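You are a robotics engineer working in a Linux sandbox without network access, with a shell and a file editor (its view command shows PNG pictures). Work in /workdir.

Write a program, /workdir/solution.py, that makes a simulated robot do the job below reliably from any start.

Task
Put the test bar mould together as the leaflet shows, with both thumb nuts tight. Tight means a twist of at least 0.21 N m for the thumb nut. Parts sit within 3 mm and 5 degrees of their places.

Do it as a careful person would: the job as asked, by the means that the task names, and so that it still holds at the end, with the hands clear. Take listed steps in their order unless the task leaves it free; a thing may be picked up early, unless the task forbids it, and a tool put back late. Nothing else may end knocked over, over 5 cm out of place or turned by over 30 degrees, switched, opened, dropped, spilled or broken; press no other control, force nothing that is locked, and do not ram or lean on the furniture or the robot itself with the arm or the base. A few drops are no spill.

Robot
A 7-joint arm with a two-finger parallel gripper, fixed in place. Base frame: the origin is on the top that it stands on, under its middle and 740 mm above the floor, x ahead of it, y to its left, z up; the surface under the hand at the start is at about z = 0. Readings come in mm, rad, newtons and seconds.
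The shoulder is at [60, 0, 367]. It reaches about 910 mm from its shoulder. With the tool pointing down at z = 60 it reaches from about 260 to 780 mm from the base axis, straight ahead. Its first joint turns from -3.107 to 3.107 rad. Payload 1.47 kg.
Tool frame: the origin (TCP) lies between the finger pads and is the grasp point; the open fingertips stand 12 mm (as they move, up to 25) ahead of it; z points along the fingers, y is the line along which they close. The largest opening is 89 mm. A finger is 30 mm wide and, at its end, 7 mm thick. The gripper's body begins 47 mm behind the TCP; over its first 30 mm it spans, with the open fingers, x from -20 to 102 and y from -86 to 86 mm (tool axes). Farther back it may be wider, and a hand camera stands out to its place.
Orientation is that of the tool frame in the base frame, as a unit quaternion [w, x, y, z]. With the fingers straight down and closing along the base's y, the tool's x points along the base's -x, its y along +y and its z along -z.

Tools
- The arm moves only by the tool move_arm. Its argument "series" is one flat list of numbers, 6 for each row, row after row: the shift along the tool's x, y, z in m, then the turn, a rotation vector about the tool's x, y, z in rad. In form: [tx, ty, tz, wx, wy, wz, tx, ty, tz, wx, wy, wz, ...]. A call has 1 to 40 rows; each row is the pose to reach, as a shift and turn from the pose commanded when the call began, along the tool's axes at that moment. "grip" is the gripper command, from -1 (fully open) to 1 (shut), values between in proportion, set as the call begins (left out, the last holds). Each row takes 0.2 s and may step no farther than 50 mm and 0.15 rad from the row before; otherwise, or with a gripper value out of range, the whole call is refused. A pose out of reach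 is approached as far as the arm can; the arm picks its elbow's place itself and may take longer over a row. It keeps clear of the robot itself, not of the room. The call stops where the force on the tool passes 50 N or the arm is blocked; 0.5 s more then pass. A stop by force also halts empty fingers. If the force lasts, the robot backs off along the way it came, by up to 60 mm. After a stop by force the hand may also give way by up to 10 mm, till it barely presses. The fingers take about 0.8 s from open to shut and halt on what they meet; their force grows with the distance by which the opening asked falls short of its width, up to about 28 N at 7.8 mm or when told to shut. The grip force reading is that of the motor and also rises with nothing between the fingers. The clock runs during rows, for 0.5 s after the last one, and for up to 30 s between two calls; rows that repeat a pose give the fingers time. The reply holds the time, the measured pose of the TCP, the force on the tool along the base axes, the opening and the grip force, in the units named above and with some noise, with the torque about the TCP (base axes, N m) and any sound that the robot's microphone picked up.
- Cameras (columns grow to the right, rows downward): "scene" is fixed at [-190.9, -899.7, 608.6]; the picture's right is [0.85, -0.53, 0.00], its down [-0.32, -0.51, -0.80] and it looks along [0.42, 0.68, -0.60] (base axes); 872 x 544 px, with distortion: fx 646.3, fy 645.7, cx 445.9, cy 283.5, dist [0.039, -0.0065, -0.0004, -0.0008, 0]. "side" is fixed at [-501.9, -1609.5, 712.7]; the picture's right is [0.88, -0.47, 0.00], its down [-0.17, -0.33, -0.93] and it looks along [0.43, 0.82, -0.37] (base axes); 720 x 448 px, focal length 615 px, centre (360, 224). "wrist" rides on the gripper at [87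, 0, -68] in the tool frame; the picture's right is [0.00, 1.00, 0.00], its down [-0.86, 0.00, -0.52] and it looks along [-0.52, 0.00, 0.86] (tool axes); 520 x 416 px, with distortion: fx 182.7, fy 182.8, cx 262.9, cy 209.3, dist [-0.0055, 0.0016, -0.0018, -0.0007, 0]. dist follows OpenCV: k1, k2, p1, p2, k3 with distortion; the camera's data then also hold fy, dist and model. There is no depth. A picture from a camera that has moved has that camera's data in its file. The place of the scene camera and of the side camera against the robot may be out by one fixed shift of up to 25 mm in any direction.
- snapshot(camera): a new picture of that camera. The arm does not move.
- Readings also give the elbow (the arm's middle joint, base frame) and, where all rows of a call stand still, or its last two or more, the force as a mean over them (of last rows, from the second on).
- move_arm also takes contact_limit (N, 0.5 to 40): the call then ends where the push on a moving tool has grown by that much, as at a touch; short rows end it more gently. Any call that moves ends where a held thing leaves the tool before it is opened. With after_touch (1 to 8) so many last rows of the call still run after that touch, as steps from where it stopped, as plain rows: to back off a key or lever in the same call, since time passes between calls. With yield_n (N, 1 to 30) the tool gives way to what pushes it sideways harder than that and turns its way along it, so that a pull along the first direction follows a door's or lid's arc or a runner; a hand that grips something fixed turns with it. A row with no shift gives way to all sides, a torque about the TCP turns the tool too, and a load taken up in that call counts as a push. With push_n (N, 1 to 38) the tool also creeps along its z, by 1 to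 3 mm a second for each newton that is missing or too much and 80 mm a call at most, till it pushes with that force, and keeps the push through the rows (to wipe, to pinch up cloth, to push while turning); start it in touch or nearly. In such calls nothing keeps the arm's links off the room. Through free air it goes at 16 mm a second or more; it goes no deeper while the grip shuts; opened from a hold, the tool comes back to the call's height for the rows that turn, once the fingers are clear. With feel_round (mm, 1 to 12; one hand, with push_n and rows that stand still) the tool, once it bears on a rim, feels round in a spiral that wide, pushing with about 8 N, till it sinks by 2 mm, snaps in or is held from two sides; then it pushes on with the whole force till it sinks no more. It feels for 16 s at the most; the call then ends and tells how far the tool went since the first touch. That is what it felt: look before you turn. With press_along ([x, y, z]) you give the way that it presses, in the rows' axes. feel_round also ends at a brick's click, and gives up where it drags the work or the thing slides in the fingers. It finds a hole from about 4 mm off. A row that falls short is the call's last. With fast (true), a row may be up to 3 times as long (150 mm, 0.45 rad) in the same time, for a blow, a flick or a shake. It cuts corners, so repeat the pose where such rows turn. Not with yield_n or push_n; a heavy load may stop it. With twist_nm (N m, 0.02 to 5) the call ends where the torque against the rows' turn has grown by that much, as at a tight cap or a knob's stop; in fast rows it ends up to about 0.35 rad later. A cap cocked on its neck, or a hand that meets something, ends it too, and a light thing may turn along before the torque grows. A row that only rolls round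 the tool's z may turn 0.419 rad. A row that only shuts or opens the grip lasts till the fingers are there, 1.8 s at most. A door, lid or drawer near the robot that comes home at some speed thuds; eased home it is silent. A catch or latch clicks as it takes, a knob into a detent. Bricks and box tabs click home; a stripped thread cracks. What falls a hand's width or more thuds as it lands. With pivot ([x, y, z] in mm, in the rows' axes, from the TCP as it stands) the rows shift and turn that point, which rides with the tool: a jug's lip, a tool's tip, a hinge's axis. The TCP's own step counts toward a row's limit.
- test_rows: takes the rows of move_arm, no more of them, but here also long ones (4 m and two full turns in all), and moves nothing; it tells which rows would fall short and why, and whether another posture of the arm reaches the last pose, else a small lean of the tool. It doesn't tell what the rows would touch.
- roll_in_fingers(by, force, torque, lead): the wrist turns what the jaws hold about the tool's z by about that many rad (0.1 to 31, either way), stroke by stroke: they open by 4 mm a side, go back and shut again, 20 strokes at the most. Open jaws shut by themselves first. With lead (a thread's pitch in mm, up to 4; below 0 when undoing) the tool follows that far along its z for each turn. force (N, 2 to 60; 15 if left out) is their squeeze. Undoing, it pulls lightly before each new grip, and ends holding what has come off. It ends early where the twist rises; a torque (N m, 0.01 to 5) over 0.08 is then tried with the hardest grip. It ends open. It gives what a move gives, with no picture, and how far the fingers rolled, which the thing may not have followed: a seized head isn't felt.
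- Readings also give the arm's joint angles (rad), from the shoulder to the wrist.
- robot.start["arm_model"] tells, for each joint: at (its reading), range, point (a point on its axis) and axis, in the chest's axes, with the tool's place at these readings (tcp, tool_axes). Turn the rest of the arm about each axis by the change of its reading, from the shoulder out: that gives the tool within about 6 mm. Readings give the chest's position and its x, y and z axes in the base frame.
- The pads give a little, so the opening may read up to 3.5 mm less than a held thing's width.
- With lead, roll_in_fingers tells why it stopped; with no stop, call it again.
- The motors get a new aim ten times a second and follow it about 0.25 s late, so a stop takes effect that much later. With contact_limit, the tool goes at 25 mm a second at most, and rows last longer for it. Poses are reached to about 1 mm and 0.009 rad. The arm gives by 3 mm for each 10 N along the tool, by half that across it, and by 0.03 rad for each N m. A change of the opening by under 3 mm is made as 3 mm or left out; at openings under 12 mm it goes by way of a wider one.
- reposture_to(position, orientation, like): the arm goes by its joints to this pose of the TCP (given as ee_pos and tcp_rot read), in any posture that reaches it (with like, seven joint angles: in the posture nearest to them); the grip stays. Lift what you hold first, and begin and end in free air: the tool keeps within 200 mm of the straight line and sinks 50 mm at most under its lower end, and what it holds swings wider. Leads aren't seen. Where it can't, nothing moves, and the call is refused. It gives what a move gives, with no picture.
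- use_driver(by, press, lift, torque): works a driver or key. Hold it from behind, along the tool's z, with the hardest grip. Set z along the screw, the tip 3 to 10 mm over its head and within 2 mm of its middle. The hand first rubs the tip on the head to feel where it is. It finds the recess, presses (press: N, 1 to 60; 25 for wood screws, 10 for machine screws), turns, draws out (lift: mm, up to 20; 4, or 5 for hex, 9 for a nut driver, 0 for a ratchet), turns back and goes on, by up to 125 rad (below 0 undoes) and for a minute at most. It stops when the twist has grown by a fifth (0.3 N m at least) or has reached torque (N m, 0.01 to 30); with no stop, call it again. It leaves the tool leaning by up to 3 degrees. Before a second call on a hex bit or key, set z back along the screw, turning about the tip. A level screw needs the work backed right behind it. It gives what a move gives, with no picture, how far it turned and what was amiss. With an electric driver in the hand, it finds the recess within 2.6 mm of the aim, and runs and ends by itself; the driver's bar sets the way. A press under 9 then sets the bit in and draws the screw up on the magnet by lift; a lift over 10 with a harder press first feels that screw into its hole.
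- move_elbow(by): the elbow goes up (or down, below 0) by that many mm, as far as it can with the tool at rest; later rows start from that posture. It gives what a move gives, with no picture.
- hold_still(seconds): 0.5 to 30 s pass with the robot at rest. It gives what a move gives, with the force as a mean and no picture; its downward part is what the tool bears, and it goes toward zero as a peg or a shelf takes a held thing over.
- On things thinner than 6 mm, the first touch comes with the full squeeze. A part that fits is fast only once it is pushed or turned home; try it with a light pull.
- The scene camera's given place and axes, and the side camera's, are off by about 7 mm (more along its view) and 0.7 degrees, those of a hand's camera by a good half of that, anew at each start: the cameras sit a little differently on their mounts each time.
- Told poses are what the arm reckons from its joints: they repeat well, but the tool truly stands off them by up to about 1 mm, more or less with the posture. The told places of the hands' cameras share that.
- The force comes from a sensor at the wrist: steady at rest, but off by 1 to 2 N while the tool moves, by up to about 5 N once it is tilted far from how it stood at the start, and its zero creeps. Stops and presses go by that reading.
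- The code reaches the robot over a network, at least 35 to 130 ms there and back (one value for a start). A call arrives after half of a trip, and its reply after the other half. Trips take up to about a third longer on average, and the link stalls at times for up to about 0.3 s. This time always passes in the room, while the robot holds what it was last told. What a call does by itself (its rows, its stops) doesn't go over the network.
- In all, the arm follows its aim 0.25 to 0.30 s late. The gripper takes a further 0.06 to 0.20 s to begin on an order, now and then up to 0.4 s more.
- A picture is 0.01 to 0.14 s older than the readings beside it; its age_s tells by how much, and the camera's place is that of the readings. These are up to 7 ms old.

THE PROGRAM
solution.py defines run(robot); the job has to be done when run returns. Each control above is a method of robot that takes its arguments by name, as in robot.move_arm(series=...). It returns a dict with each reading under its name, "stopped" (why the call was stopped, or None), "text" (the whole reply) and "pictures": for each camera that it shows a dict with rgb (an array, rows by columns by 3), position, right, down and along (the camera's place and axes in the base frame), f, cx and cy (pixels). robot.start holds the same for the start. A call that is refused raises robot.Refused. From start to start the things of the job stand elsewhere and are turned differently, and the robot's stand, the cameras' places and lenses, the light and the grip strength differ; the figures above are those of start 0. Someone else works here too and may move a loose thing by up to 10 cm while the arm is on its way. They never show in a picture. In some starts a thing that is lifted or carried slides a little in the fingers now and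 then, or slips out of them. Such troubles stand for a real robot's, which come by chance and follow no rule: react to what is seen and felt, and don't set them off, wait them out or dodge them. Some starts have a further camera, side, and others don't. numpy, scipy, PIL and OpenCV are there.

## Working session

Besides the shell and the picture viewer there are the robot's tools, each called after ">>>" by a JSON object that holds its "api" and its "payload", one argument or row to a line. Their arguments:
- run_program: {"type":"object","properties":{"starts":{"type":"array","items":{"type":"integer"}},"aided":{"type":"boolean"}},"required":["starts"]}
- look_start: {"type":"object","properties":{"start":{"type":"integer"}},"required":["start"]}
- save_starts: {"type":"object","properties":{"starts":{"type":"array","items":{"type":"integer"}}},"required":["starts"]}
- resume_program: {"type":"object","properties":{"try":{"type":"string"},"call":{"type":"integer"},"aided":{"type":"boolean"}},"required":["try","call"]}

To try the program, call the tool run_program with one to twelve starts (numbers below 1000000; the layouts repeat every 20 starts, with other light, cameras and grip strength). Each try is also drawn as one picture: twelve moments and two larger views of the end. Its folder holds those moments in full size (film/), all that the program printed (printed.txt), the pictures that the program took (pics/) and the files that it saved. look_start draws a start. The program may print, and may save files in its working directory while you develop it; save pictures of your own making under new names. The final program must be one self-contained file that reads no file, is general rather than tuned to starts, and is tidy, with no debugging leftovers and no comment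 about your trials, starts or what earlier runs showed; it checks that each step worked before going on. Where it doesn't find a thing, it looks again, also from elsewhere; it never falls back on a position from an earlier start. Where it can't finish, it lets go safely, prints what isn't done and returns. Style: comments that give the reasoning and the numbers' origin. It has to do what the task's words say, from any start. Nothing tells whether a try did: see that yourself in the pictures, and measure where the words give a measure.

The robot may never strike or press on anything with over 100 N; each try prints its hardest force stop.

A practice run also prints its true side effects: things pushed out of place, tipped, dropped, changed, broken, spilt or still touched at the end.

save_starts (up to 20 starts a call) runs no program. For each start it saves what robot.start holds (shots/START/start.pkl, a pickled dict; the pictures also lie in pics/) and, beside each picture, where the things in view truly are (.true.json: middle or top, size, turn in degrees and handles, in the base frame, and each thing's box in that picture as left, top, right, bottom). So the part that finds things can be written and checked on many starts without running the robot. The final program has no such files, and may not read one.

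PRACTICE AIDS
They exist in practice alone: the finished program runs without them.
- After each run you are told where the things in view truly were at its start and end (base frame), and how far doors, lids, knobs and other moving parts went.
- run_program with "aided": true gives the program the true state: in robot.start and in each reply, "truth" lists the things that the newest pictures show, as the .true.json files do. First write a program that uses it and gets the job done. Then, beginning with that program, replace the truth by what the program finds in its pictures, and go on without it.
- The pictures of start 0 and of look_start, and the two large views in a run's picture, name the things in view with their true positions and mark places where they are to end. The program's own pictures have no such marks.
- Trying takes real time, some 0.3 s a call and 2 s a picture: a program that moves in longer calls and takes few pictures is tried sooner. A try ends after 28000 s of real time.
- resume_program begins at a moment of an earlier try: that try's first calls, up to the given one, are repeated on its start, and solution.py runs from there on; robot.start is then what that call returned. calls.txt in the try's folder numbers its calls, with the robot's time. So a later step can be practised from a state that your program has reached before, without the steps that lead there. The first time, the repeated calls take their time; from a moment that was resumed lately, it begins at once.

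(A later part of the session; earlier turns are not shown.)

```bash
cd /workdir && cat src/a_geom.py src/b_robot.py
```

```text
"""Put the test bar mould together in the leaflet's order: end bars, dividers,
stop blocks, clamp straps, thumb nuts.

Every part is found in the hand camera's pictures by fitting its known edges.
Before a part goes in, it and the mould are measured in one picture, so the
errors of arm and camera cancel; it is then lowered under a force limit.
Lengths are in mm, angles in rad, poses are 4 x 4 matrices in the base frame.
"""
import collections
import contextlib
import copy
import functools
import heapq
import itertools
import math

import cv2
import numpy as np
from scipy.sparse import csr_matrix
from scipy.sparse.csgraph import dijkstra
from scipy.spatial import cKDTree
from scipy.spatial.distance import cdist
from scipy.spatial.transform import Rotation

PI = math.pi


class Setback(Exception):
    """A step did not work; it can be tried again after a new look."""


# ------------------------------------------------------------------ geometry

def pose(x=0.0, y=0.0, z=0.0, yaw=0.0):
    c, s = math.cos(yaw), math.sin(yaw)
    return np.array([[c, -s, 0, x], [s, c, 0, y], [0, 0, 1, z], [0, 0, 0, 1.0]])


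def twist(six):
    """The pose of a shift (first three) and a rotation vector (last three)."""
    out = np.eye(4)
    out[:3, :3] = Rotation.from_rotvec(six[3:]).as_matrix()
    out[:3, 3] = six[:3]
    return out


def tilted(pitch, roll=0.0):
    """A turn about x, then one about y, which takes the +x end down."""
    return twist([0, 0, 0, 0, pitch, 0]) @ twist([0, 0, 0, roll, 0, 0])


def untwist(frame):
    return np.r_[frame[:3, 3], Rotation.from_matrix(frame[:3, :3]).as_rotvec()]


def inverse(frame):
    return np.linalg.inv(frame)


def carry(frame, points):
    return np.asarray(points, float) @ frame[:3, :3].T + frame[:3, 3]


def shifted(frame, x=0.0, y=0.0, z=0.0):
    return pose(x, y, z) @ frame


def heading(frame):
    return math.atan2(frame[1, 0], frame[0, 0])


def levelled(frame):
    return pose(*frame[:3, 3], heading(frame))


def distance(a, b):
    return float(np.linalg.norm(a[:3, 3] - b[:3, 3]))


def angle_between(a, b):
    return float(np.linalg.norm(untwist(inverse(a) @ b)[3:]))


def blend(a, b, share):
    return a @ twist(untwist(inverse(a) @ b) * share)


def steps_through(poses, length, turn):
    """The poses after the first, with more between them, at most a length and a turn apart."""
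    out = []
    for a, b in zip(poses, poses[1:]):
        count = max(1, math.ceil(max(distance(a, b) / length, angle_between(a, b) / turn)))
        out += [blend(a, b, k / count) for k in range(1, count + 1)]
    return out


def pointing_down(x, y, z, yaw, pitch=0.0):
    """Tool pose with the camera towards yaw; pitch above 0 raises the camera
    and swings the fingertips to its side."""
    return pose(x, y, z, yaw) @ np.diag([1.0, -1, -1, 1]) @ tilted(pitch)


def boxes(*spans):
    """Boxes (x0, x1, y0, y1, z0, z1) as matrices that map the cube [-1, 1]^3
    onto them, so that `frame @ boxes` moves them."""
    spans = np.array(spans, float).reshape(-1, 3, 2)
    out = np.tile(np.eye(4), (len(spans), 1, 1))
    out[:, range(3), range(3)] = np.abs(spans[..., 1] - spans[..., 0]) / 2
    out[:, :3, 3] = spans.mean(2)
    return out


def joined(*groups):
    return np.concatenate([boxes(), *groups])


def clearance(first, second, enough=30.0):
    """The least gap between two sets of boxes, by separating axes."""
    offset = first[:, None, :3, 3] - second[None, :, :3, 3]
    size_a, size_b = (np.linalg.norm(g[:, :3, :3], axis=(1, 2)) for g in (first, second))
    i, j = np.nonzero(np.linalg.norm(offset, axis=2) < size_a[:, None] + size_b + enough)
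    if not len(i):
        return enough
    a, b = first[i, :3, :3].transpose(0, 2, 1), second[j, :3, :3].transpose(0, 2, 1)
    axes = np.concatenate([a, b, np.cross(a[:, :, None], b[:, None]).reshape(-1, 9, 3) + 1e-9], 1)
    axes /= np.linalg.norm(axes, axis=2, keepdims=True)
    reach = np.abs(axes @ np.concatenate([a, b], 1).transpose(0, 2, 1)).sum(2)
    gaps = np.abs(axes @ offset[i, j][..., None])[..., 0] - reach
    return min(enough, float(gaps.max(1).min()))


def distances(points, solids):
    """How far each of an array of points is from the nearest of some boxes."""
    sizes = np.linalg.norm(solids[:, :3, :3], axis=1)
    local = np.einsum('bij,...bi->...bj', solids[:, :3, :3], points[..., None, :] - solids[:, :3, 3]) / sizes
    return np.linalg.norm(np.maximum(0, np.abs(local) - sizes), axis=-1).min(-1)


def hidden(eye, points, solids, spare=1.5):
    """Which points lie behind a box; the last `spare` mm of a sight line are
    left out, so that a box does not hide its own visible edges."""
    if not len(solids) or not len(points):
        return np.zeros(len(points), bool)
    if len(points) > 2000:  # in pieces, to spare memory
        return np.concatenate([hidden(eye, points[k:k + 2000], solids, spare) for k in range(0, len(points), 2000)])
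    to_cube = np.linalg.inv(solids)
    sight = points - eye
    start = (to_cube[:, :3, :3] @ eye + to_cube[:, :3, 3])[..., None]
    way = to_cube[:, :3, :3] @ sight.T + 1e-12
    low, high = (-0.995 - start) / way, (0.995 - start) / way
    enter, leave = np.minimum(low, high).max(1), np.maximum(low, high).min(1)
    return ((enter < leave) & (leave > 0) & (enter < 1 - spare / np.linalg.norm(sight, axis=1))).any(0)


def lowest(solids):
    return float((solids[:, 2, 3] - np.abs(solids[:, 2, :3]).sum(1)).min())


def highest(solids):
    return float((solids[:, 2, 3] + np.abs(solids[:, 2, :3]).sum(1)).max(initial=0))


def overlap(solids, others):
    """The share of the first of some boxes that lies inside other boxes."""
    points = carry(solids[0], list(itertools.product(np.linspace(-0.9, 0.9, 10), *[np.linspace(-0.8, 0.8, 5)] * 2)))
    return np.any([np.abs(carry(inverse(box), points)).max(1) < 1 for box in others], 0).mean()


def at_height(tool, carried, height):
    """The tool pose moved up or down till the lowest thing it carries is at a height."""
    return shifted(tool, z=height - lowest(tool @ carried))


def show(a): return '(%.1f,%.1f,%.1f|%.1f)' % (*a[:3, 3], math.degrees(heading(a)))  #dev
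def six(a): return '[%.2f %.2f %.2f|%.3f %.3f %.3f]' % tuple(untwist(a))  #dev

# ----------------------------------------------------------------- the robot

SHOULDER = np.array([60.0, 0.0, 367.0])
# Link lengths as robot.start["arm_model"] gives them: shoulder to elbow, elbow
# to wrist, wrist to TCP, each in the frame of the joint before it.
UPPER_ARM = np.array([52.5, 0.0, 293.0])
FOREARM = np.array([-77.5, 0.0, 342.5])
WRIST_TO_TCP = np.array([-76.0, 0.0, 247.0])
# The stand's slab overhangs the table, and a post rises from its back corner.
SLAB = boxes((-140, 139, -131, 218, 68, 100))
POST_AT = np.array([-105.0, 185.0])
FOREARM_BOX = boxes((-130, -25, -55, 55, 0, 392))
FOREARM_AXIS = np.linspace(FOREARM * [1, 0, 0.25], FOREARM, 4)
FULL_OPENING = 89.0
# The opening may read this much less than a held thing's width.
PAD_GIVE = 3.5
# The gripper's outline in the tool frame, as test_rows reckons with it.
BODY = boxes((-24, 24, -52, 52, -72, -47), (-38, 38, -53, 53, -160, -72),
             (-56, -38, -18, 18, -128, -72), (-48, 48, -48, 48, -295, -160))
CAMERA = boxes((68, 109, -16, 16, -105, -60), (38, 90, -8, 8, -130, -85))


def tip_ahead(opening):
    """How far the fingertips stand ahead of the TCP: they swing on 55 mm links,
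    from 12 mm when fully open to 25 mm."""
    return math.sqrt(55 ** 2 - (opening / 2 - 9) ** 2) - 30.0


def finger_boxes(opening):
    half, tip, spans = opening / 2, tip_ahead(opening), []
    for side in (-1, 1):
        spans += [(-15, 15, side * half, side * (half + 8), tip - 7, tip),
                  (-15, 15, side * half, side * (half + 13), -10, tip - 7),
                  (-15, 15, side * half, side * (half + 21), -20, -10),
                  (-17, 17, side * half * 0.8, side * (40 + 0.27 * opening), -30, -20),
                  (-17, 17, side * half * 0.6, side * (55 + 0.38 * opening), -100, -30)]
    return boxes(*spans)


def hand_boxes(*openings):
    return joined(BODY, CAMERA, *map(finger_boxes, openings))


def stand_boxes(tool):
    """The slab, and the arm's round column as a box that faces the tool."""
    towards = math.atan2(tool[1, 3], tool[0, 3] - SHOULDER[0])
    return joined(SLAB, pose(*SHOULDER[:2], 0, towards) @ boxes((-60, 66, -52, 52, 100, 440)))


def about(axis, angles):
    """Rotation matrices about y (axis 1) or z (axis 2) for an array of angles."""
    angles = np.asarray(angles, float)
    i, j = (axis + 1) % 3, (axis + 2) % 3
    out = np.zeros(angles.shape + (3, 3))
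    out[..., axis, axis] = 1
    out[..., i, i] = out[..., j, j] = np.cos(angles)
    out[..., j, i] = np.sin(angles)
    out[..., i, j] = -np.sin(angles)
    return out


def forward(q):
    """Poses of the tool and of the forearm (at the elbow) for rows of joint angles."""
    upper = about(2, q[:, 0]) @ about(1, q[:, 1]) @ about(2, q[:, 2])
    fore = upper @ about(1, q[:, 3])
    wrist = fore @ about(2, q[:, 4]) @ about(1, q[:, 5])
    tool, forearm = np.tile(np.eye(4), (2, len(q), 1, 1))
    forearm[:, :3, :3], forearm[:, :3, 3] = fore, SHOULDER + upper @ UPPER_ARM
    tool[:, :3, :3] = wrist @ about(2, q[:, 6] + PI)
    tool[:, :3, 3] = forearm[:, :3, 3] + fore @ FOREARM + wrist @ WRIST_TO_TCP
    return tool, forearm


def postures(tool, limits, fixtures):
    """All postures that reach a tool pose with the forearm clear of some fixtures, and a cost
    for each. The last joint is the free one: given its angle, the other six follow in closed form."""
    q7 = np.arange(limits[6, 0], limits[6, 1], 0.02)
    wrist = tool[:3, :3] @ about(2, -q7 - PI)
    span = tool[:3, 3] - wrist @ WRIST_TO_TCP - SHOULDER
    upper_len, fore_len = np.linalg.norm(UPPER_ARM), np.linalg.norm(FOREARM)
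    bend = ((span ** 2).sum(1) - upper_len ** 2 - fore_len ** 2) / (2 * upper_len * fore_len)
    q4 = np.arccos(np.clip(bend, -1, 1)) + math.acos(UPPER_ARM @ FOREARM / (upper_len * fore_len))
    in_fore = about(1, -q4) @ UPPER_ARM + FOREARM
    in_wrist = np.einsum('nij,ni->nj', wrist, span)
    sine = -in_wrist[:, 1] / in_fore[:, 0]
    real = (np.abs(bend) < 1) & (np.abs(sine) < 1)
    found = []
    for q5 in (np.arcsin(np.clip(sine, -1, 1)), PI - np.arcsin(np.clip(sine, -1, 1))):
        q6 = (np.arctan2(in_fore[:, 0] * np.cos(q5), in_fore[:, 2])
              - np.arctan2(in_wrist[:, 0], in_wrist[:, 2]))
        upper = wrist @ about(1, -q6) @ about(2, -q5) @ about(1, -q4)
        for sign in (1, -1):
            found.append(np.c_[np.arctan2(sign * upper[:, 1, 2], sign * upper[:, 0, 2]),
                               sign * np.arccos(np.clip(upper[:, 2, 2], -1, 1)),
                               np.arctan2(sign * upper[:, 2, 1], -sign * upper[:, 2, 0]),
                               q4, q5, q6, q7][real])
    q = (np.concatenate(found) + PI) % (2 * PI) - PI
    room = np.minimum(q - limits[:, 0], limits[:, 1] - q)
    q, room = q[room.min(1) > 0.045], room[room.min(1) > 0.045]
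    forearms = forward(q)[1]
    elbow = forearms[:, :3, 3]
    to_fixtures = distances(elbow[:, None] + FOREARM_AXIS @ forearms[:, :3, :3].transpose(0, 2, 1), fixtures).min(1)
    bulge = SHOULDER + 75 * np.c_[-np.sin(q[:, 0]), np.cos(q[:, 0]), np.zeros(len(q))]
    housing = carry(tool, [(0, 0, z) for z in (-130, -210, -290)])
    to_housing = np.linalg.norm(bulge[:, None] - housing, axis=2).min(1)
    # Wanted: room in every joint, little twist, the shoulder's bulge away from the
    # wrist, room for the forearm (60 mm thick round its axis, 100 at its motors), and
    # the elbow high, clear of the post and not swung back (a wall may be near).
    cost = (np.maximum(0, 1 - room / [0.3, 0.3, 0.3, 0.15, 0.3, 0.3, 0.35]) ** 2 @ [3, 3, 3, 10, 3, 3, 3]
            + 0.5 * q[:, 2] ** 2 + 0.08 * q[:, 4] ** 2 + (np.maximum(0, 180 - to_housing) / 22) ** 2
            + (np.maximum(0, 120 - to_fixtures) / 18) ** 2 + (np.maximum(0, 430 - elbow[:, 2]) / 70) ** 2
            + (np.maximum(0, 190 - np.linalg.norm(elbow[:, :2] - POST_AT, axis=1)) / 40) ** 2
            + 3 * np.maximum(0, -q[:, 1] - 0.5) ** 2 + 4 * np.maximum(0, 0.45 - q[:, 3]) + 1.5 * (q[:, 5] < 0))
    usable = (cost < cost.min(initial=math.inf) + 15) & (to_fixtures > 60)
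    return q[usable], cost[usable]


def postures_along(tools, limits, fixtures):
    """The postures for the first of some tool poses, each with the highest cost that
    it meets in going straight on through the others. On a straight line the robot
    moves its joints as little as it can, so each step leads to the nearest posture."""
    first, cost = postures(tools[0], limits, fixtures)
    q = first
    for tool in steps_through(tools, 28, 0.4):
        further, strain = postures(tool, limits, fixtures)
        if not len(further) or not len(first):
            return first[:0], cost[:0]
        leaps = cdist(q, further)
        nearest = leaps.argmin(1)
        # A leap means a singular posture or a joint at its end.
        q, cost = further[nearest], np.maximum(cost, strain[nearest] + (np.maximum(0, leaps.min(1) - 0.45) / 0.18) ** 2)
    return first, cost


def sweep(start, end):
    return np.linspace(start, end, int(np.abs(end - start).max() / 0.08) + 3)


def thinned(q, cost, spacing, most):
    """The cheapest of some postures that lie a spacing apart, and their costs."""
    chosen, left = [], cost.copy()
    while len(chosen) < most and (left < math.inf).any():
        chosen.append(left.argmin())
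        left[np.abs(q - q[chosen[-1]]).max(1) < spacing] = math.inf
    return q[chosen], cost[chosen]


class Trip:
    """Finds a way through free air, as joint sweeps from posture to posture. Close to
    its column the arm is folded tight and can't turn the wrist over, so the way may
    have to lead out and back. In case a load slips, it is kept level, low and over the table."""

    # What a radian of each joint counts for in a way's length.
    WEIGHTS = np.array([1.2, 1.2, 0.8, 1.0, 0.7, 0.8, 0.4])

    def __init__(self, arm, obstacles):
        self.arm, self.obstacles, self.carried, self.loaded = arm, obstacles, arm.carried(), len(arm.load) > 0
        self.refused, self.random = np.zeros((0, 7)), np.random.default_rng(0)

    def gap(self, tool):
        return clearance(tool @ self.carried, joined(self.obstacles, stand_boxes(tool)), 12)

    def overhang(self, tool):
        """How far the tool is outside the area that is known to be table."""
        return -cv2.pointPolygonTest(self.arm.table, tool[:2, 3].tolist(), True) if self.loaded else 0

    def clear(self, tools):
        """Whether a path of tool poses keeps 8 mm off everything, or as far as at its
        ends. From an end that seems to be inside something, it has 40 mm to get out."""
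        needs = np.full(len(tools), 8.0)
        for end in tools[[0, -1]]:
            gap, away = self.gap(end), np.linalg.norm(tools[:, :3, 3] - end[:3, 3], axis=1)
            needs = np.minimum(needs, gap - 1 + max(0, -gap) * away / 40)
        return all(self.gap(tool) > need for tool, need in zip(tools[1:-1], needs[1:-1]))

    def passable(self, start, end):
        path = sweep(start, end)
        tools, forearms = forward(path)
        lean, height = np.arccos(np.clip(-tools[:, 2, 2], -1, 1)), tools[:, 2, 3]
        overhang = np.maximum(0, [self.overhang(tool) for tool in tools])
        limits = (0.2, 40, 20) if self.loaded else (0.7, 200, 1)
        return (all(values.max() < values[[0, -1]].max() + limit for values, limit in zip((lean, height, overhang), limits))
                and cdist(path[1:], self.refused, "chebyshev").min(initial=1) > 0.15
                and clearance(forearms @ FOREARM_BOX, self.obstacles, 1) > 0 and self.clear(tools))

    def stations(self, goal, count, spread):
        """Postures scattered round the way to a goal, and their costs."""
        ends = [self.arm.aim, goal]
        tilts = [inverse(levelled(end)) @ end for end in ends]
        polar = np.array([(math.hypot(x, y), math.atan2(y, x), lowest(end @ self.carried))
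                          for end in ends for x, y in [end[:2, 3] - SHOULDER[:2]]])
        for share, yaw, noise in zip(*self.random.random((2, count)), self.random.normal(0, spread, (count, 3))):
            radius, bearing, height = (1 - share) * polar[0] + share * polar[1]
            place = pose(*SHOULDER[:2], 0, bearing) @ pose(radius + noise[0] + spread / 2, noise[1], 0, 2 * PI * yaw)
            lift = abs(noise[2]) / (4 if self.loaded else 1)
            tool = at_height(place @ blend(*tilts, share), self.carried, height + lift)
            if self.overhang(tool) < 20 and self.gap(tool) > 10:
                q, cost = thinned(*postures(tool, self.arm.limits, self.arm.fixtures), 0.6, 8)
                yield from zip(q, cost + self.loaded * lift / 15)

    def shortest(self, q, cost, ends):
        """The best path from the first of some postures to one of the next `ends`, or
        None. A sweep between neighbours is checked only when a path needs it."""
        near = cKDTree(q * self.WEIGHTS).query(q * self.WEIGHTS, min(22, len(q)))[1]
        pairs = np.vstack([np.c_[np.repeat(near[:, 0], near.shape[1]), near.ravel()], [(0, k + 1) for k in range(ends)]])
        first, second = np.unique(np.sort(pairs), axis=0).T
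        lengths = 0.1 + np.linalg.norm((q[first] - q[second]) * self.WEIGHTS, axis=1) * (1 + 0.1 * (cost[first] + cost[second]))
        graph, passed = csr_matrix((lengths, (first, second)), (len(q), len(q))), set()
        for _ in range(200):
            totals, before = dijkstra(graph, directed=False, indices=0, return_predecessors=True)
            path = [1 + np.argmin((totals + 2 * cost)[1:ends + 1])]
            if totals[path[0]] == math.inf:
                break
            while path[0]:
                path.insert(0, before[path[0]])
            for edge in (tuple(sorted(pair)) for pair in zip(path, path[1:])):
                if edge not in passed and not self.passable(*q[list(edge)]):
                    graph[edge] = math.inf
                    break
                passed.add(edge)
            else:
                return list(q[path])
        return None

    def plan(self, line):
        """The postures to go through to the start of a line of poses, or None. The
        search begins with direct sweeps to the best postures, and widens."""
        ends, strain = self.arm.choices(line)
        strain[cdist(ends, self.refused, "chebyshev").min(1, initial=1) < 0.2] = math.inf
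        ends, strain = thinned(ends, strain, 0.35, 16)
        stations = []
        for count, spread, leeway in ((0, 0, 0.7), (80, 35, 1.5), (160, 70, 3), (320, 120, 6)) if len(ends) else ():
            stations += self.stations(line[0], count, spread)
            good = [pair for pair in zip(ends, strain) if pair[1] < strain[0] + leeway]
            path = self.shortest(*map(np.array, zip((self.arm.joints, 0.0), *good, *stations)), len(good))
            if path:
                # Corners are cut where a longer sweep is clear too.
                kept = [0]
                while kept[-1] < len(path) - 1:
                    kept.append(next(k for k in range(len(path) - 1, 0, -1)
                                     if k == kept[-1] + 1 or self.passable(path[kept[-1]], path[k])))
                if count: print('trip', count, len(path), len(kept), '%.1f' % (strain[np.abs(ends - path[-1]).sum(1).argmin()] - strain[0]))  #dev
                return [path[k] for k in kept[1:]]
        return None


class Arm:
    """Moves in the base frame. `aim` is the pose last commanded, `tool` the one read,
    `load` the boxes of what is held, in the tool frame, and `width` its width.
    `shunned` lists postures from which the arm could not go on. `table` is the
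    outline of what is known to be table, `fixtures` the boxes that the forearm may meet."""

    def __init__(self, robot):
        self.robot = robot
        self.limits = np.array(robot.start["arm_model"]["range"], float)
        self.load, self.width, self.shunned, self.table, self.fixtures = boxes(), 0.0, [], None, SLAB
        self.read(robot.start)
        self.aim = self.tool

    def read(self, reply):
        self.tool = np.eye(4)
        self.tool[:3, :3] = Rotation.from_quat(np.roll(reply["tcp_rot"], -1)).as_matrix()
        self.tool[:3, 3] = reply["ee_pos"]
        self.joints = np.array(reply["joint angles"], float)
        self.force = np.array(reply["force"], float)
        self.torque = np.array(reply["torque"], float)
        self.opening = reply["finger_gap"]
        self.stopped = reply["stopped"]
        self.text = reply["text"]  #dev
        if self.has_lost_load():
            self.aim = self.tool
            raise Setback("the part has left the fingers")

    def has_lost_load(self):
        return self.opening < self.width - PAD_GIVE

    def carried(self):
        return joined(hand_boxes(self.opening), self.load)

    def series(self, rows):
        units = [1e-3, 1e-3, 1e-3, 1, 1, 1]
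        return [float(v) for row in rows for v in untwist(inverse(self.aim) @ row) * units]

    def move(self, *goals, step=30.0, turn=0.13, opening=None, **options):
        """Straight lines through the goals, a step or a turn every 0.2 s; True if
        nothing stopped the call."""
        rows = steps_through([self.aim, *goals], step, turn)
        if opening is not None:
            options["grip"] = float(np.clip(1 - 2 * opening / FULL_OPENING, -1, 1))
        # A call's rows are turns from its start, which have to keep under half a turn.
        most = min(36, int(3.1 / turn))
        while rows:
            now, rows = rows[:most], rows[most:]
            self.read(self.robot.move_arm(series=self.series(now), **options))
            if self.stopped:
                self.aim = self.aim_after_stop(now[-1])
                return False
            self.aim = now[-1]
            # A row that falls short ends the call without a stop.
            if distance(self.aim, self.tool) > 6 or angle_between(self.aim, self.tool) > 0.05:
                print('SHORT', self.joints.round(2), self.text[self.text.find('elbow') + 27:][:150])  #dev
                self.aim = self.tool
                self.shunned.append(self.joints)
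                raise Setback("the arm fell short of a pose")
        return True

    def aim_after_stop(self, goal):
        way = goal[:3, 3] - self.aim[:3, 3]
        if "row's line" not in self.stopped or np.linalg.norm(way) < 0.01:
            return self.tool
        return blend(self.aim, goal, way @ (self.tool[:3, 3] - self.aim[:3, 3]) / (way @ way))

    def grip(self, opening):
        self.move(self.aim, opening=opening)

    def feel(self, radius, push):
        """Press straight down and feel round for a hole."""
        self.read(self.robot.move_arm(series=[0.0] * 18, push_n=push, feel_round=radius,
                                      press_along=(-self.aim[2, :3]).tolist()))
        self.aim = self.tool

    def strain(self, *tools):
        """The cost of the best posture for going straight through some poses;
        infinite if one is out of reach."""
        return postures_along(tools, self.limits, self.fixtures)[1].min(initial=math.inf)

    def verdict(self, *goals):
        return self.robot.test_rows(series=self.series(goals))["text"]

    def can_move(self, *goals):
        """The robot's own word on whether it gets there in straight lines."""
        return "every row is in reach" in self.verdict(*goals)

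    def allows(self, tool):
        """Its word on whether some posture holds this pose clear of itself."""
        verdict = self.verdict(tool)
        return "every row is in reach" in verdict or "another posture" in verdict

    def choices(self, line):
        """The postures to begin a line of poses with, and their costs."""
        q, cost = postures_along(line, self.limits, self.fixtures)
        for joints in self.shunned:
            cost[np.abs(q - joints)[:, :6].max(1) < 0.6] += 6
        return q, cost

    def travel(self, obstacles, goal, *onward):
        """Go through free air, and arrive in a posture from which the arm can go
        straight on through the onward poses."""
        line, trip = [goal, *onward], Trip(self, obstacles)
        q, cost = self.choices(line)
        # A short way is gone straight, if the present posture is about as good as any.
        if (len(q) and distance(self.aim, goal) < 60 and angle_between(self.aim, goal) < 0.2
                and cost[np.linalg.norm(q - self.joints, axis=1).argmin()] < cost.min() + 2 and self.slide(trip, line)):
            return
        for _ in range(8):
            path = trip.plan(line)
            if path is None:
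                break
            if all(self.follow(trip, posture) for posture in path):
                if not onward or self.can_move(*onward):
                    return
                print('SHUN', self.joints.round(1), self.verdict(*onward)[30:130])  #dev
                self.shunned.append(self.joints)
                trip.refused = np.vstack([trip.refused, path[-1]])
            elif distance(self.aim, goal) < 120 and self.slide(trip, line):
                return
        print('joints', self.joints.round(2))  #dev
        raise Setback("no clear way to %s" % goal[:3, 3].round())

    def slide(self, trip, line):
        """Go straight to the start of a line, if that is clear and the robot says that it can go on."""
        tools = np.array([blend(self.aim, line[0], share) for share in np.linspace(0, 1, 9)])
        return trip.clear(tools) and self.can_move(*line) and self.move(line[0], step=15)

    def follow(self, trip, posture):
        """Sweep to a posture in pieces, so that the robot keeps to the way that was
        checked; False if it refuses one. With a load, it takes no piece that tips
        the tool by over 0.35 rad. A piece lasts about a second, so loaded ones are
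        kept to 55 mm: a part that falls at that pace doesn't tumble far."""
        path = np.linspace(self.joints, posture, 200)
        tools = forward(path)[0]
        tipping, length = (np.linalg.norm(np.diff(row, axis=0), axis=1) for row in (tools[:, 2, :3], tools[:, :3, 3]))
        pace = np.abs((path[1] - path[0]) * Trip.WEIGHTS).max() / (0.6 if trip.loaded else 1.5)
        progress = np.cumsum(np.maximum(np.maximum(tipping / 0.3, pace), trip.loaded * length / 55))
        count = math.ceil(progress[-1])
        for k in [*np.searchsorted(progress, progress[-1] * np.arange(1, count) / count) + 1, -1]:
            try:
                self.go(tools[k], path[k])
            except self.robot.Refused:
                trip.refused = np.vstack([trip.refused, path[k]])
                return False
        return True

    def go(self, goal, posture):
        turn = np.roll(Rotation.from_matrix(goal[:3, :3]).as_quat(), 1)
        self.read(self.robot.reposture_to(position=goal[:3, 3].tolist(), orientation=turn.tolist(),
                                          like=posture.tolist()))
        self.aim = self.tool if self.stopped else goal
        if self.stopped:
            raise Setback("stopped on the way: %s" % self.stopped)
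```

```bash
cd /workdir && cat src/c_parts.py src/f_plan.py
```

```text
# ----------------------------------------------------------------- the parts
# Sizes were measured in the hand camera's pictures. A part's frame has its
# origin in the middle of its underside and x along its length.

PLATE_TOP = 18.0
BAR_HEIGHT = 22.0
STUD_X = 77.0
DOWEL_Y = 62.0
SLOT_PITCH = 26.0
SHORT_PINS = ((40.0, -39.0), (15.0, -13.0), (-10.0, 13.0))
STUD_TOP, DOWEL_TOP, SHORT_PIN_TOP = 65.0, 53.0, 32.0
STRAP_TOP = 50.0
# A nut slips over its stud till it is this far above the strap; there its M6 thread begins.
THREAD_LENGTH, THREAD_PITCH = 6.0, 1.0
HOLDER_FLOOR, HOLDER_PITCH = 11.5, 32.0


def line(start, end, depth=0.0, spacing=4.0):
    """Edge samples, as rows of place, direction and the depth of the side face below."""
    start, way = np.array(start, float), np.subtract(end, start, dtype=float)
    length = np.linalg.norm(way)
    count = max(2, round(length / spacing))
    margin = min(2.0, length * 0.36) / length
    shares = np.linspace(margin, 1 - margin, count)[:, None]
    return np.c_[start + shares * way, np.tile(way / length, (count, 1)), np.full(count, depth)]


def ring(x, y, z, radius, count=14, depth=0.0):
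    a = np.arange(count) * 2 * PI / count
    return np.c_[x + radius * np.cos(a), y + radius * np.sin(a), np.full(count, z),
                 -np.sin(a), np.cos(a), np.zeros(count), np.full(count, depth)]


def outline(corners, z, depth, spacing=4.0):
    """The edges of a top face, counter-clockwise, so that outside is to their right."""
    return np.vstack([line((*a, z), (*b, z), depth, spacing)
                      for a, b in zip(corners, corners[1:] + corners[:1])])


def oblong(x, y):
    return [(-x, -y), (x, -y), (x, y), (-x, y)]


def uprights(x, y, low, high, spacing=4.0):
    return np.vstack([line((*c, low), (*c, high), 0, spacing) for c in oblong(x, y)])


def three_holes(z, radius):
    return np.vstack([ring(x, 0, z, radius) for x in (-DOWEL_Y, 0, DOWEL_Y)])


def moved(edges, frame):
    return np.c_[carry(frame, edges[:, :3]), edges[:, 3:6] @ frame[:3, :3].T, edges[:, 6]]


class Shape:
    """A kind of thing. edges: what to see (the first group is searched for).
    solids: boxes to avoid. period: the turn after which it is the same again.
    colour: ranges for tint(). width, opening: the fingers on it and round it.
    depths, offsets: where they may take it, below its top and off its middle."""

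    def __init__(self, name, edges, solids, period, colour=None, width=0.0, opening=0.0, depths=(), offsets=()):
        self.name, self.edges, self.solids, self.period = name, np.vstack(edges), solids, period
        self.sketch = edges[0][::1 + len(edges[0]) // 80]
        self.radius = np.hypot(*self.sketch[:, :2].T).max()
        self.colour, self.width, self.opening, self.depths = colour, width, opening, depths
        self.offsets = [0] + [sign * offset for offset in offsets for sign in (1, -1)]
        self.length, self.height = 2 * solids[0, 0, 0], highest(solids[:1])
        self.kind, self.size = self, (max(self.length, width), width, self.height)

    def alike(self, places):
        """Some (cost, pose) places, each also with the turns that leave the shape the same."""
        return [(cost, at @ pose(yaw=k * self.period)) for cost, at in places for k in range(round(2 * PI / self.period))]


class Tipped(Shape):
    """A part that has fallen over. Held across its y, a quarter turn that takes its
    +x end down leaves it in the stance `onto`, whose frame in its own is `turn`.
    With `crosswise`, the fingers have to change sides there."""

    def __init__(self, name, onto, period, depths, offsets=(), crosswise=False, marks=(), edges=None, solids=None):
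        length, (width, height) = onto.size[2], onto.size[:2][::1 if crosswise else -1]
        x, y = length / 2, width / 2
        if edges is None:
            # The edges are slightly rounded, and so show 0.2 mm farther in.
            corners = oblong(x - 0.2, y - 0.2)
            edges = [outline(corners, height, height, 3 if max(x, y) < 20 else 4), *marks]
            if height > 15:
                edges += [outline(corners, 0, 0), uprights(x - 0.2, y - 0.2, 0, height)]
            solids = boxes((-x, x, -y, y, 0, height))
        super().__init__(name, edges, solids, period, onto.colour, width, width + 11, depths, offsets)
        self.kind, self.onto, self.size = onto.kind, onto, (length, width, height)
        self.turn = pose(x, 0, height / 2) @ tilted(-PI / 2) @ pose(yaw=crosswise * PI / 2)


def assembled(parts):
    """The plate as one shape with the (shape, seat) parts that are in place. Only
    bars and straps sit snugly enough for their edges to tell where it is."""
    mould = copy.copy(PLATE)
    for shape, seat in parts:
        mould.solids = joined(mould.solids, seat @ shape.solids)
        if shape in (BAR, STRAP):
            mould.edges = np.vstack([mould.edges, moved(shape.edges, seat)])
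    return mould


def slotted_outline():
    corners = [(-74.8, -17), (74.8, -17), (74.8, 16.3)]
    for x in np.arange(2, -3, -1) * SLOT_PITCH:
        corners += [(x + 4.2, 16.3), (x + 4.2, 11), (x - 4.2, 11), (x - 4.2, 16.3)]
    return corners + [(-74.8, 16.3)]


def pin_boxes(places, top):
    return boxes(*[(x - 3, x + 3, y - 3, y + 3, PLATE_TOP, top) for x, y in places])


STUDS = [(x, 0) for x in (-STUD_X, STUD_X)]
DOWELS = list(itertools.product((-STUD_X, STUD_X), (-DOWEL_Y, DOWEL_Y)))
# Against the beige table, steel is a little blue; so are the dividers, and lighter too.
GREY, CREAM = ((-0.14, 0.03), (0.04, 0.25)), ((-0.14, 0.05), (0.0, 0.2), (0.0, 2))
BLUE, RED, BRASS = ((-2, -0.2), (0.3, 2)), ((0.45, 3), (-0.4, 0.3)), ((-0.08, 0.3), (-1.2, -0.2))
PLATE = Shape("base plate", [outline(oblong(105, 80), PLATE_TOP, PLATE_TOP)],
              joined(boxes((-105, 105, -80, 80, 0, PLATE_TOP)), pin_boxes(STUDS, STUD_TOP),
                     pin_boxes(DOWELS, DOWEL_TOP), pin_boxes(SHORT_PINS, SHORT_PIN_TOP)), PI, GREY)
BAR = Shape("end bar", [outline(slotted_outline(), BAR_HEIGHT, BAR_HEIGHT), three_holes(BAR_HEIGHT, 3.5)],
            boxes((-74.8, 74.8, -17, 16.3, 0, BAR_HEIGHT)), 2 * PI, GREY, 34, 46, (18, 12), (8, 16, 26, 40))
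STRAP = Shape("clamp strap", [outline(oblong(74.8, 17), 10, 10), three_holes(10, 3.7)],
              boxes((-74.8, 74.8, -17, 17, 0, 10)), PI, BLUE, 34, 46, (8.3,), (8, 16, 26, 40, 55))
DIVIDER = Shape("divider", [outline(oblong(65, 2.9), 22, 22), uprights(65, 2.9, 5, 22, 6),
                            line((-65, -2, 0), (-65, 2, 0)), line((65, -2, 0), (65, 2, 0))],
                boxes((-65, 65, -2.9, 2.9, 0, 22)), PI, CREAM, 6, 15, (12, 7), (7, 21, 32, 45, 56))
BLOCK = Shape("stop block", [outline(oblong(9, 9), 38, 38, 3), outline(oblong(9, 9), 0, 0, 3), uprights(9, 9, 0, 38)],
              boxes((-9, 9, -9, 9, 0, 38)), PI / 2, RED, 18, 30, (13.5, 9, 28), (4, 7))
NUT = Shape("thumb nut", [ring(0, 0, 18, 13.5, 28, 12), ring(0, 0, 18, 3.2)],
            boxes((-12, 12, -12, 12, 0, 18)), PI / 6, BRASS, 27, 40, (12, 16))
HOLDER = Shape("divider holder", [outline(oblong(50, 85), 19, 19)],
               boxes((-50, 50, -85, 85, 0, HOLDER_FLOOR), (-50, -40, -85, 85, 0, 19), (40, 50, -85, 85, 0, 19)), PI)
# Any straight edge in the room resembles one divider, but not the row in the holder.
IN_HOLDER = [pose(0, k * HOLDER_PITCH, HOLDER_FLOOR) for k in (0, -1, 1, -2, 2)]
ROW = Shape("row of dividers", [np.vstack([moved(edges, at) for at in IN_HOLDER]) for edges in (DIVIDER.sketch, DIVIDER.edges[len(DIVIDER.sketch):])],
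            joined(*[at @ DIVIDER.solids for at in IN_HOLDER]), PI, CREAM)
# Where else a thing may be when its outline fits roughly: a bar the other way round,
# the dividers with one edge taken for the other.
MISTAKES = {BAR: [pose(yaw=PI)], ROW: [pose(0, y) for y in (-6, -3, 3, 6)]}
# The leaflet is a 420 x 306 mm card that leans back at 60 degrees on a 193 mm
# foot; its origin is in the middle of its lower edge, y away from the reader.
LEAFLET_FACE = tilted(0, PI / 3)
LEAFLET_CORNERS = carry(LEAFLET_FACE, [(-210, 0, 0), (210, 0, 0), (210, 306, 0), (-210, 306, 0)])
LEAFLET = Shape("leaflet", [np.vstack([line(a, b, 0, 20 if a[2] == b[2] else 35) for a, b in
                                       zip(LEAFLET_CORNERS, np.roll(LEAFLET_CORNERS, 1, 0))])],
                joined(LEAFLET_FACE @ boxes((-210, 210, 0, 306, -3, 0)), boxes((-180, 180, 95, 195, 0, 150))),
                2 * PI)


def on_its_side(shape):
    """The hand can't roll a long part about its length, so that takes two turns,
    by way of standing it on end."""
    on_end = Tipped(shape.name + " on end", shape, PI, [shape.length / 2 + more for more in (15, -5, -25)])
    return Tipped(shape.name + " on its side", on_end, PI, [min(shape.width, 20) - less for less in (1, 2, 3)],
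                  (10, 20, 32, 45), crosswise=True)


def across(x, z, edges):
    """Level edges, stood up across a lying part's axis."""
    return moved(edges, pose(x, 0, z) @ tilted(PI / 2))


# A block's lower end shows by its hole, and by a seam 16 mm from it.
LYING_BLOCK = Tipped("lying stop block", BLOCK, 2 * PI, (16.5, 12, 8), (4, 8),
                     marks=[across(19, 9, ring(0, 0, 0, 3.3)), across(3, 9, outline(oblong(9, 9), 0, 0, 2))])
UPTURNED_BLOCK = Tipped("upturned stop block", LYING_BLOCK, PI / 2, (34, 26, 14), marks=[ring(0, 0, 38, 3.3)])
# A nut is a head, 27 by 12 mm, on a collar, 14 by 6 mm.
LYING_NUT = Tipped("thumb nut on its rim", NUT, 2 * PI, (23, 20), (3,),
                   edges=[np.vstack([across(x, 13.5, ring(0, 0, 0, r, round(2 * r))) for x, r in rings])
                          for rings in ([(-9, 13.5), (3, 13.5), (9, 7)], [(-9, 3.2), (9, 3.2)])],
                   solids=boxes((-9, 3, -11, 11, 2.5, 24.5), (-9, 3, -3, 3, 0, 27), (3, 9, -6, 6, 7.5, 19.5)))
UPTURNED_NUT = Tipped("upturned thumb nut", LYING_NUT, PI / 6, (11, 9),
                      edges=[ring(0, 0, 12, 13.5, 28, 12), ring(0, 0, 18, 7, 14, 6), ring(0, 0, 18, 3.2)],
                      solids=boxes((-12, 12, -12, 12, 0, 12), (-6, 6, -6, 6, 12, 18)))
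# The ways in which each kind can come to lie after a fall.
STANCES = {**{shape: [shape, on_its_side(shape)] for shape in (BAR, DIVIDER, STRAP)},
           BLOCK: [BLOCK, LYING_BLOCK, UPTURNED_BLOCK], NUT: [NUT, LYING_NUT, UPTURNED_NUT]}


class Part:
    """A thing at a pose."""

    def __init__(self, shape, at):
        self.shape, self.at = shape, at

    @property
    def solids(self):
        return self.at @ self.shape.solids


def solids_of(parts):
    return joined(*[part.solids for part in parts])


def seats():
    """The leaflet's steps: each shape with its seats in the plate's frame. The
    bars' slots (their +y side) face the middle."""
    ends = [(STUD_X, PI / 2), (-STUD_X, -PI / 2)]
    on_bars = PLATE_TOP + BAR_HEIGHT
    return [(BAR, [pose(x, 0, PLATE_TOP, yaw) for x, yaw in ends]),
            (DIVIDER, [pose(0, k * SLOT_PITCH, PLATE_TOP) for k in range(-2, 3)]),
            (BLOCK, [pose(x, y, PLATE_TOP) for x, y in SHORT_PINS]),
            (STRAP, [pose(x, 0, on_bars, yaw) for x, yaw in ends]),
            (NUT, [pose(x, 0, STRAP_TOP) for x, _ in ends])]


# ------------------------------------------------------------------ planning

# (cost, pitch) of the hand on a part: upright is best.
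PITCHES = [(8 * pitch ** 2, pitch) for pitch in (0, 0.15, -0.15, 0.3, -0.3, 0.5, -0.5, 0.7, -0.7, 0.9, -0.9)]
# For a quarter turn, the hand leans one way to take the part and the other way to put
# it down. It can lean farther, and sees more, with the camera on its upper side.
LEANS = [(0, 1.0), (0.3, 0.85), (0.5, 1.12), (0.8, 0.7), (0.8, -0.57), (1.2, -0.72), (1.3, -0.45), (1.5, -0.1), (1.5, 0)]
# Points on a finger's pad, from the middle of its tip.
PAD = np.array([(x, 0, -z) for x in range(-15, 16) for z in range(25)], float)

# The part, its pose as the hold sees it, the tool's pose in its frame, and
# the pose in the plate's frame to bring it to.
Plan = collections.namedtuple("Plan", "part start hold goal")


@functools.lru_cache(maxsize=None)
def holds(shape, turning):
    """The ways to hold a shape, as (cost, tool pose in its frame): deep and in the middle is best."""
    found, half_length = [], shape.size[0] / 2
    behind_pads = np.array([box for box in hand_boxes(shape.width) if box[2, 3] < -20])
    for (rank, depth), offset, (cost, pitch) in itertools.product(enumerate(shape.depths), shape.offsets,
                                                                  LEANS if turning else PITCHES):
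        # A pitched fingertip leads with a corner; what counts is where the pad bears.
        tips = pointing_down(0, 0, shape.height - depth + 15 * abs(math.sin(pitch)), PI * (turning and pitch <= 0), pitch)
        points = carry(tips, PAD)
        shift = shape.solids[0, 0, 3] + offset - points[points[:, 2] < shape.height, 0].mean()
        if turning:
            # The pads must not stand out beyond the end that goes down.
            shift = min(shift, half_length - 1.5 - points[:, 0].max())
        hold = shifted(tips, x=shift) @ pose(z=-tip_ahead(shape.width))
        cost += 0.6 * rank + (offset / (0.2 * shape.length)) ** 2
        if turning:
            # The pads' area on the part; a nut offers only its middle half. The longer
            # the part, the more it takes to keep it from swinging.
            flat = (0.5 if shape.kind is NUT else 1, 1, 1)
            bite = (np.abs(carry(inverse(shape.solids[0]), points + [shift, 0, 0])) < flat).all(1).sum()
            if bite < 0.65 * shape.size[0] or clearance(hold @ behind_pads, shape.solids) < 2:
                continue
            found.append((cost + 30 / bite, hold))
        else:
            # A part that is not the same after a half turn can be held from either end.
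            found += [(cost, pose(yaw=turn) @ hold) for turn in ((0, PI) if shape.period > PI else (0,))]
    return found


def backed_off(tool):
    """The pose 25 mm higher from which open fingers get round a part: not straight
    above if the part leans, since they have to move along its sides."""
    up = np.array([0, 0, 1]) - tool[2, 1] * tool[:3, 1]
    return shifted(tool, *(25 * up / np.linalg.norm(up)))


class Planner:
    """Chooses how to take a part so that it can also be put where it belongs."""

    def __init__(self, arm, scene):
        self.arm, self.scene = arm, scene
        self.shunned = []  # tool poses at which something went wrong

    def effort(self, tool, hand, others, *onward):
        """The cost of coming down to a tool pose and going on from there; infinite
        if the hand would touch something or the arm can't do it."""
        if lowest(tool @ hand) < 0.5 or lowest(tool @ joined(BODY, CAMERA)) < 6:
            return math.inf
        entry = backed_off(tool)
        top = at_height(entry, hand, max(self.scene.headroom() + 25, lowest(entry @ hand)))
        way = [tool, blend(tool, entry, 0.5), entry, blend(entry, top, 0.3), top] + steps_through([tool, *onward], 40, 0.3)
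        gap = min(min(clearance(t @ hand, others, 6), clearance(t @ hand, stand_boxes(t), 6) - 0.5) for t in way)
        if gap < 1:
            return math.inf
        failed = sum(distance(tool, other) < 20 and angle_between(tool, other) < 0.2 for other in self.shunned)
        return ((6 - gap) / 3) ** 2 + self.arm.strain(top, tool, *onward) + 4 * failed

    def best_places(self, shape, places, frame, hold, others):
        """Of some places (cost, pose in a frame) for a shape, those that are easiest to reach with a hold."""
        hand, rated = hand_boxes(shape.opening, shape.width), []
        options = [(cost + self.arm.strain(frame @ at @ hold), cost, at) for cost, at in places
                   if clearance(frame @ at @ hold @ hand, others, 2) >= 1]
        # The strain at the place itself is quick to reckon, and the effort is never less.
        for least, cost, at in sorted(options, key=lambda option: option[0]):
            if least < min([effort + 1 for effort, _ in rated], default=math.inf):
                rated.append((cost + self.effort(frame @ at @ hold, hand, others), at))
        return sorted((pair for pair in rated if pair[0] < math.inf), key=lambda pair: pair[0])[:2]

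    def choose(self, parts, goals, turning=False):
        """The cheapest plan that takes one of some like parts to one of the goals
        (cost, pose in the plate's frame), or None: a best-first search."""
        shape, scene = parts[0].shape, self.scene
        order, refused = itertools.count(), set()

        def allowed(tool):
            if tool.tobytes() in refused or not self.arm.allows(tool):
                refused.add(tool.tobytes())
            return tool.tobytes() not in refused

        def with_goal(plan):
            return [(more, plan._replace(goal=goal)) for more, goal in
                    self.best_places(shape, goals, scene.plate.at, plan.hold, scene.around(*parts))]

        def with_part(plan):
            return [(more, plan._replace(part=part, start=start)) for part in parts for more, start in
                    self.best_places(shape, shape.alike([(0, part.at)]), np.eye(4), plan.hold, scene.around(part))]

        # A plan is filled in step by step: the hold, then the end that offers less choice.
        queue = sorted((cost, next(order), Plan(None, None, hold, None)) for cost, hold in holds(shape, turning))
        while queue:
            cost, _, plan = heapq.heappop(queue)
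            steps = []
            if plan.goal is None and (plan.part or len(goals) <= 12):
                steps = with_goal(plan)
            elif plan.part is None:
                steps = with_part(plan)
            elif allowed(scene.plate.at @ plan.goal @ plan.hold) and allowed(plan.start @ plan.hold):
                print('plan %.1f' % cost, shape.name, show(plan.start), six(inverse(pointing_down(0, 0, 0, 0)) @ plan.hold), show(plan.goal), len(refused))  #dev
                return plan
            for more, step in steps:
                heapq.heappush(queue, (cost + more, next(order), step))
        return None

    def spare_places(self, part, turning=False):
        """Free places on the table to set a part down at, turned or as it is, as goals.
        Best are those with room for a leaning hand, at an easy reach and near."""
        scene, spots, costs = self.scene, [], []
        others = joined(FOOT, SLAB, scene.around(part))
        for spot in itertools.product(range(0, 700, 25), range(-600, 600, 25)):
            reach = math.hypot(*(spot - SHOULDER[:2]))
            if 250 < reach < 620 and cv2.pointPolygonTest(self.arm.table, spot, True) > 10:
                room = clearance(pose(*spot) @ boxes((-1, 1, -1, 1, 0, 100)), others, 130)
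                spots.append(spot)
                costs.append(abs(reach - 420) / 100 + ((130 - room) / 50) ** 2 + math.hypot(*(spot - part.at[:2, 3])) / 400)
        shape, turn = (part.shape.onto, inverse(part.shape.turn)) if turning else (part.shape, np.eye(4))
        places = [(cost + self.next_turn(shape, at, others), inverse(scene.plate.at) @ at @ turn)
                  for spot, cost in zip(*thinned(np.array(spots), np.array(costs), 70, 5))
                  for at in (pose(*spot, 0, yaw) for yaw in np.arange(8) * PI / 4) if clearance(at @ shape.solids, others) > 20]
        return [place for place in places if place[0] < math.inf]

    def next_turn(self, shape, at, others):
        """What it would cost to take a part from a pose for the next turn that it needs."""
        if not isinstance(shape, Tipped):
            return 0
        hand, hold = hand_boxes(shape.opening), min(holds(shape, True), key=lambda pair: pair[0])[1]
        return min(self.effort(at @ pose(yaw=yaw) @ hold, hand, others) for yaw in ((0,) if shape.period > PI else (0, PI)))

    def shifts(self, part):
        """Ways to slide a part, as (cost, shift): to where it has room round it and is within reach."""
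        # What it rests on is no obstacle.
        body, found = shifted(part.solids, z=3), []
        others = joined(FOOT, self.scene.solids(part))
        others = others[[clearance(body, box[None]) > -1 for box in others]]
        least = min(2, clearance(body, others)) - 0.5
        for length, way in itertools.product((15, 35, 60, 110, 170), np.arange(16) * PI / 8):
            shift = length * np.array([math.cos(way), math.sin(way)])
            end, rooms = part.at[:2, 3] + shift, [clearance(shifted(body, *step), others) for step in np.linspace(shift, 0 * shift, 8)]
            reach = math.hypot(*(end - SHOULDER[:2]))
            if min(rooms) > least and cv2.pointPolygonTest(self.arm.table, end.tolist(), True) > -15:
                found.append((length / 100 + ((30 - rooms[0]) / 8) ** 2 + max(0, reach - 630, 230 - reach) / 10
                              + max(0, 25 - clearance(shifted(body, *shift, 50), SLAB)) / 4, shift))
        return sorted(found, key=lambda pair: pair[0])[:4]

    def drag(self, part):
        """For a part that the fingers can't take where it lies: the pose, in its frame, of
        the shut fingers on its top, and the shift to draw it by. They may lean, with a
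        corner on it, to reach farther."""
        hand, others, options = hand_boxes(0), self.scene.around(part), []
        out = part.at[:2, 3] - SHOULDER[:2]
        for (cost, shift), share, pitch, turn in itertools.product(
                self.shifts(part), (0, 0.35, -0.35, 0.6, -0.6), (0, 0.4, 0.7, 0.9, 1.05), np.arange(4) * PI / 2):
            tool = (pointing_down(*carry(part.solids[0], [share, 0, 1]), math.atan2(out[1], out[0]) + turn, pitch)
                    @ pose(15 * (pitch > 0), 0, -tip_ahead(0)))
            options.append((cost + 3 * share ** 2 + pitch + self.effort(tool, hand, others, shifted(tool, *shift)), tool, shift))
        for cost, tool, shift in sorted(options, key=lambda option: option[0]):
            if cost < math.inf and self.arm.allows(tool):
                return inverse(part.at) @ tool, shift
        raise Setback("the fingers can't get at the %s" % part.shape.name)

    def stroke(self, seat):
        """The tool poses between which to roll a nut: upright, with the fingertips 3 mm
        over its seat, and as far apart as the arm has room for."""
        hand, others, options = hand_boxes(NUT.opening), self.scene.solids(), []
        for yaw, length in itertools.product(np.arange(12) * PI / 6, (2.8, 2.0, 1.2)):
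            start = self.scene.plate.at @ seat @ pointing_down(0, 0, 3 + tip_ahead(NUT.width), yaw)
            end = start @ pose(yaw=length)
            options.append((self.effort(start, hand, others, end) - length, start, end))
        for cost, start, end in sorted(options, key=lambda option: option[0]):
            # Near its column, the robot wants more room for the camera at some headings.
            if cost < math.inf and all(map(self.arm.allows, [start, *steps_through([start, end], 1, 0.35)])):
                print('stroke %.1f' % cost, show(start), show(end))  #dev
                return start, end
        raise Setback("the hand has no room to turn the nut")
```

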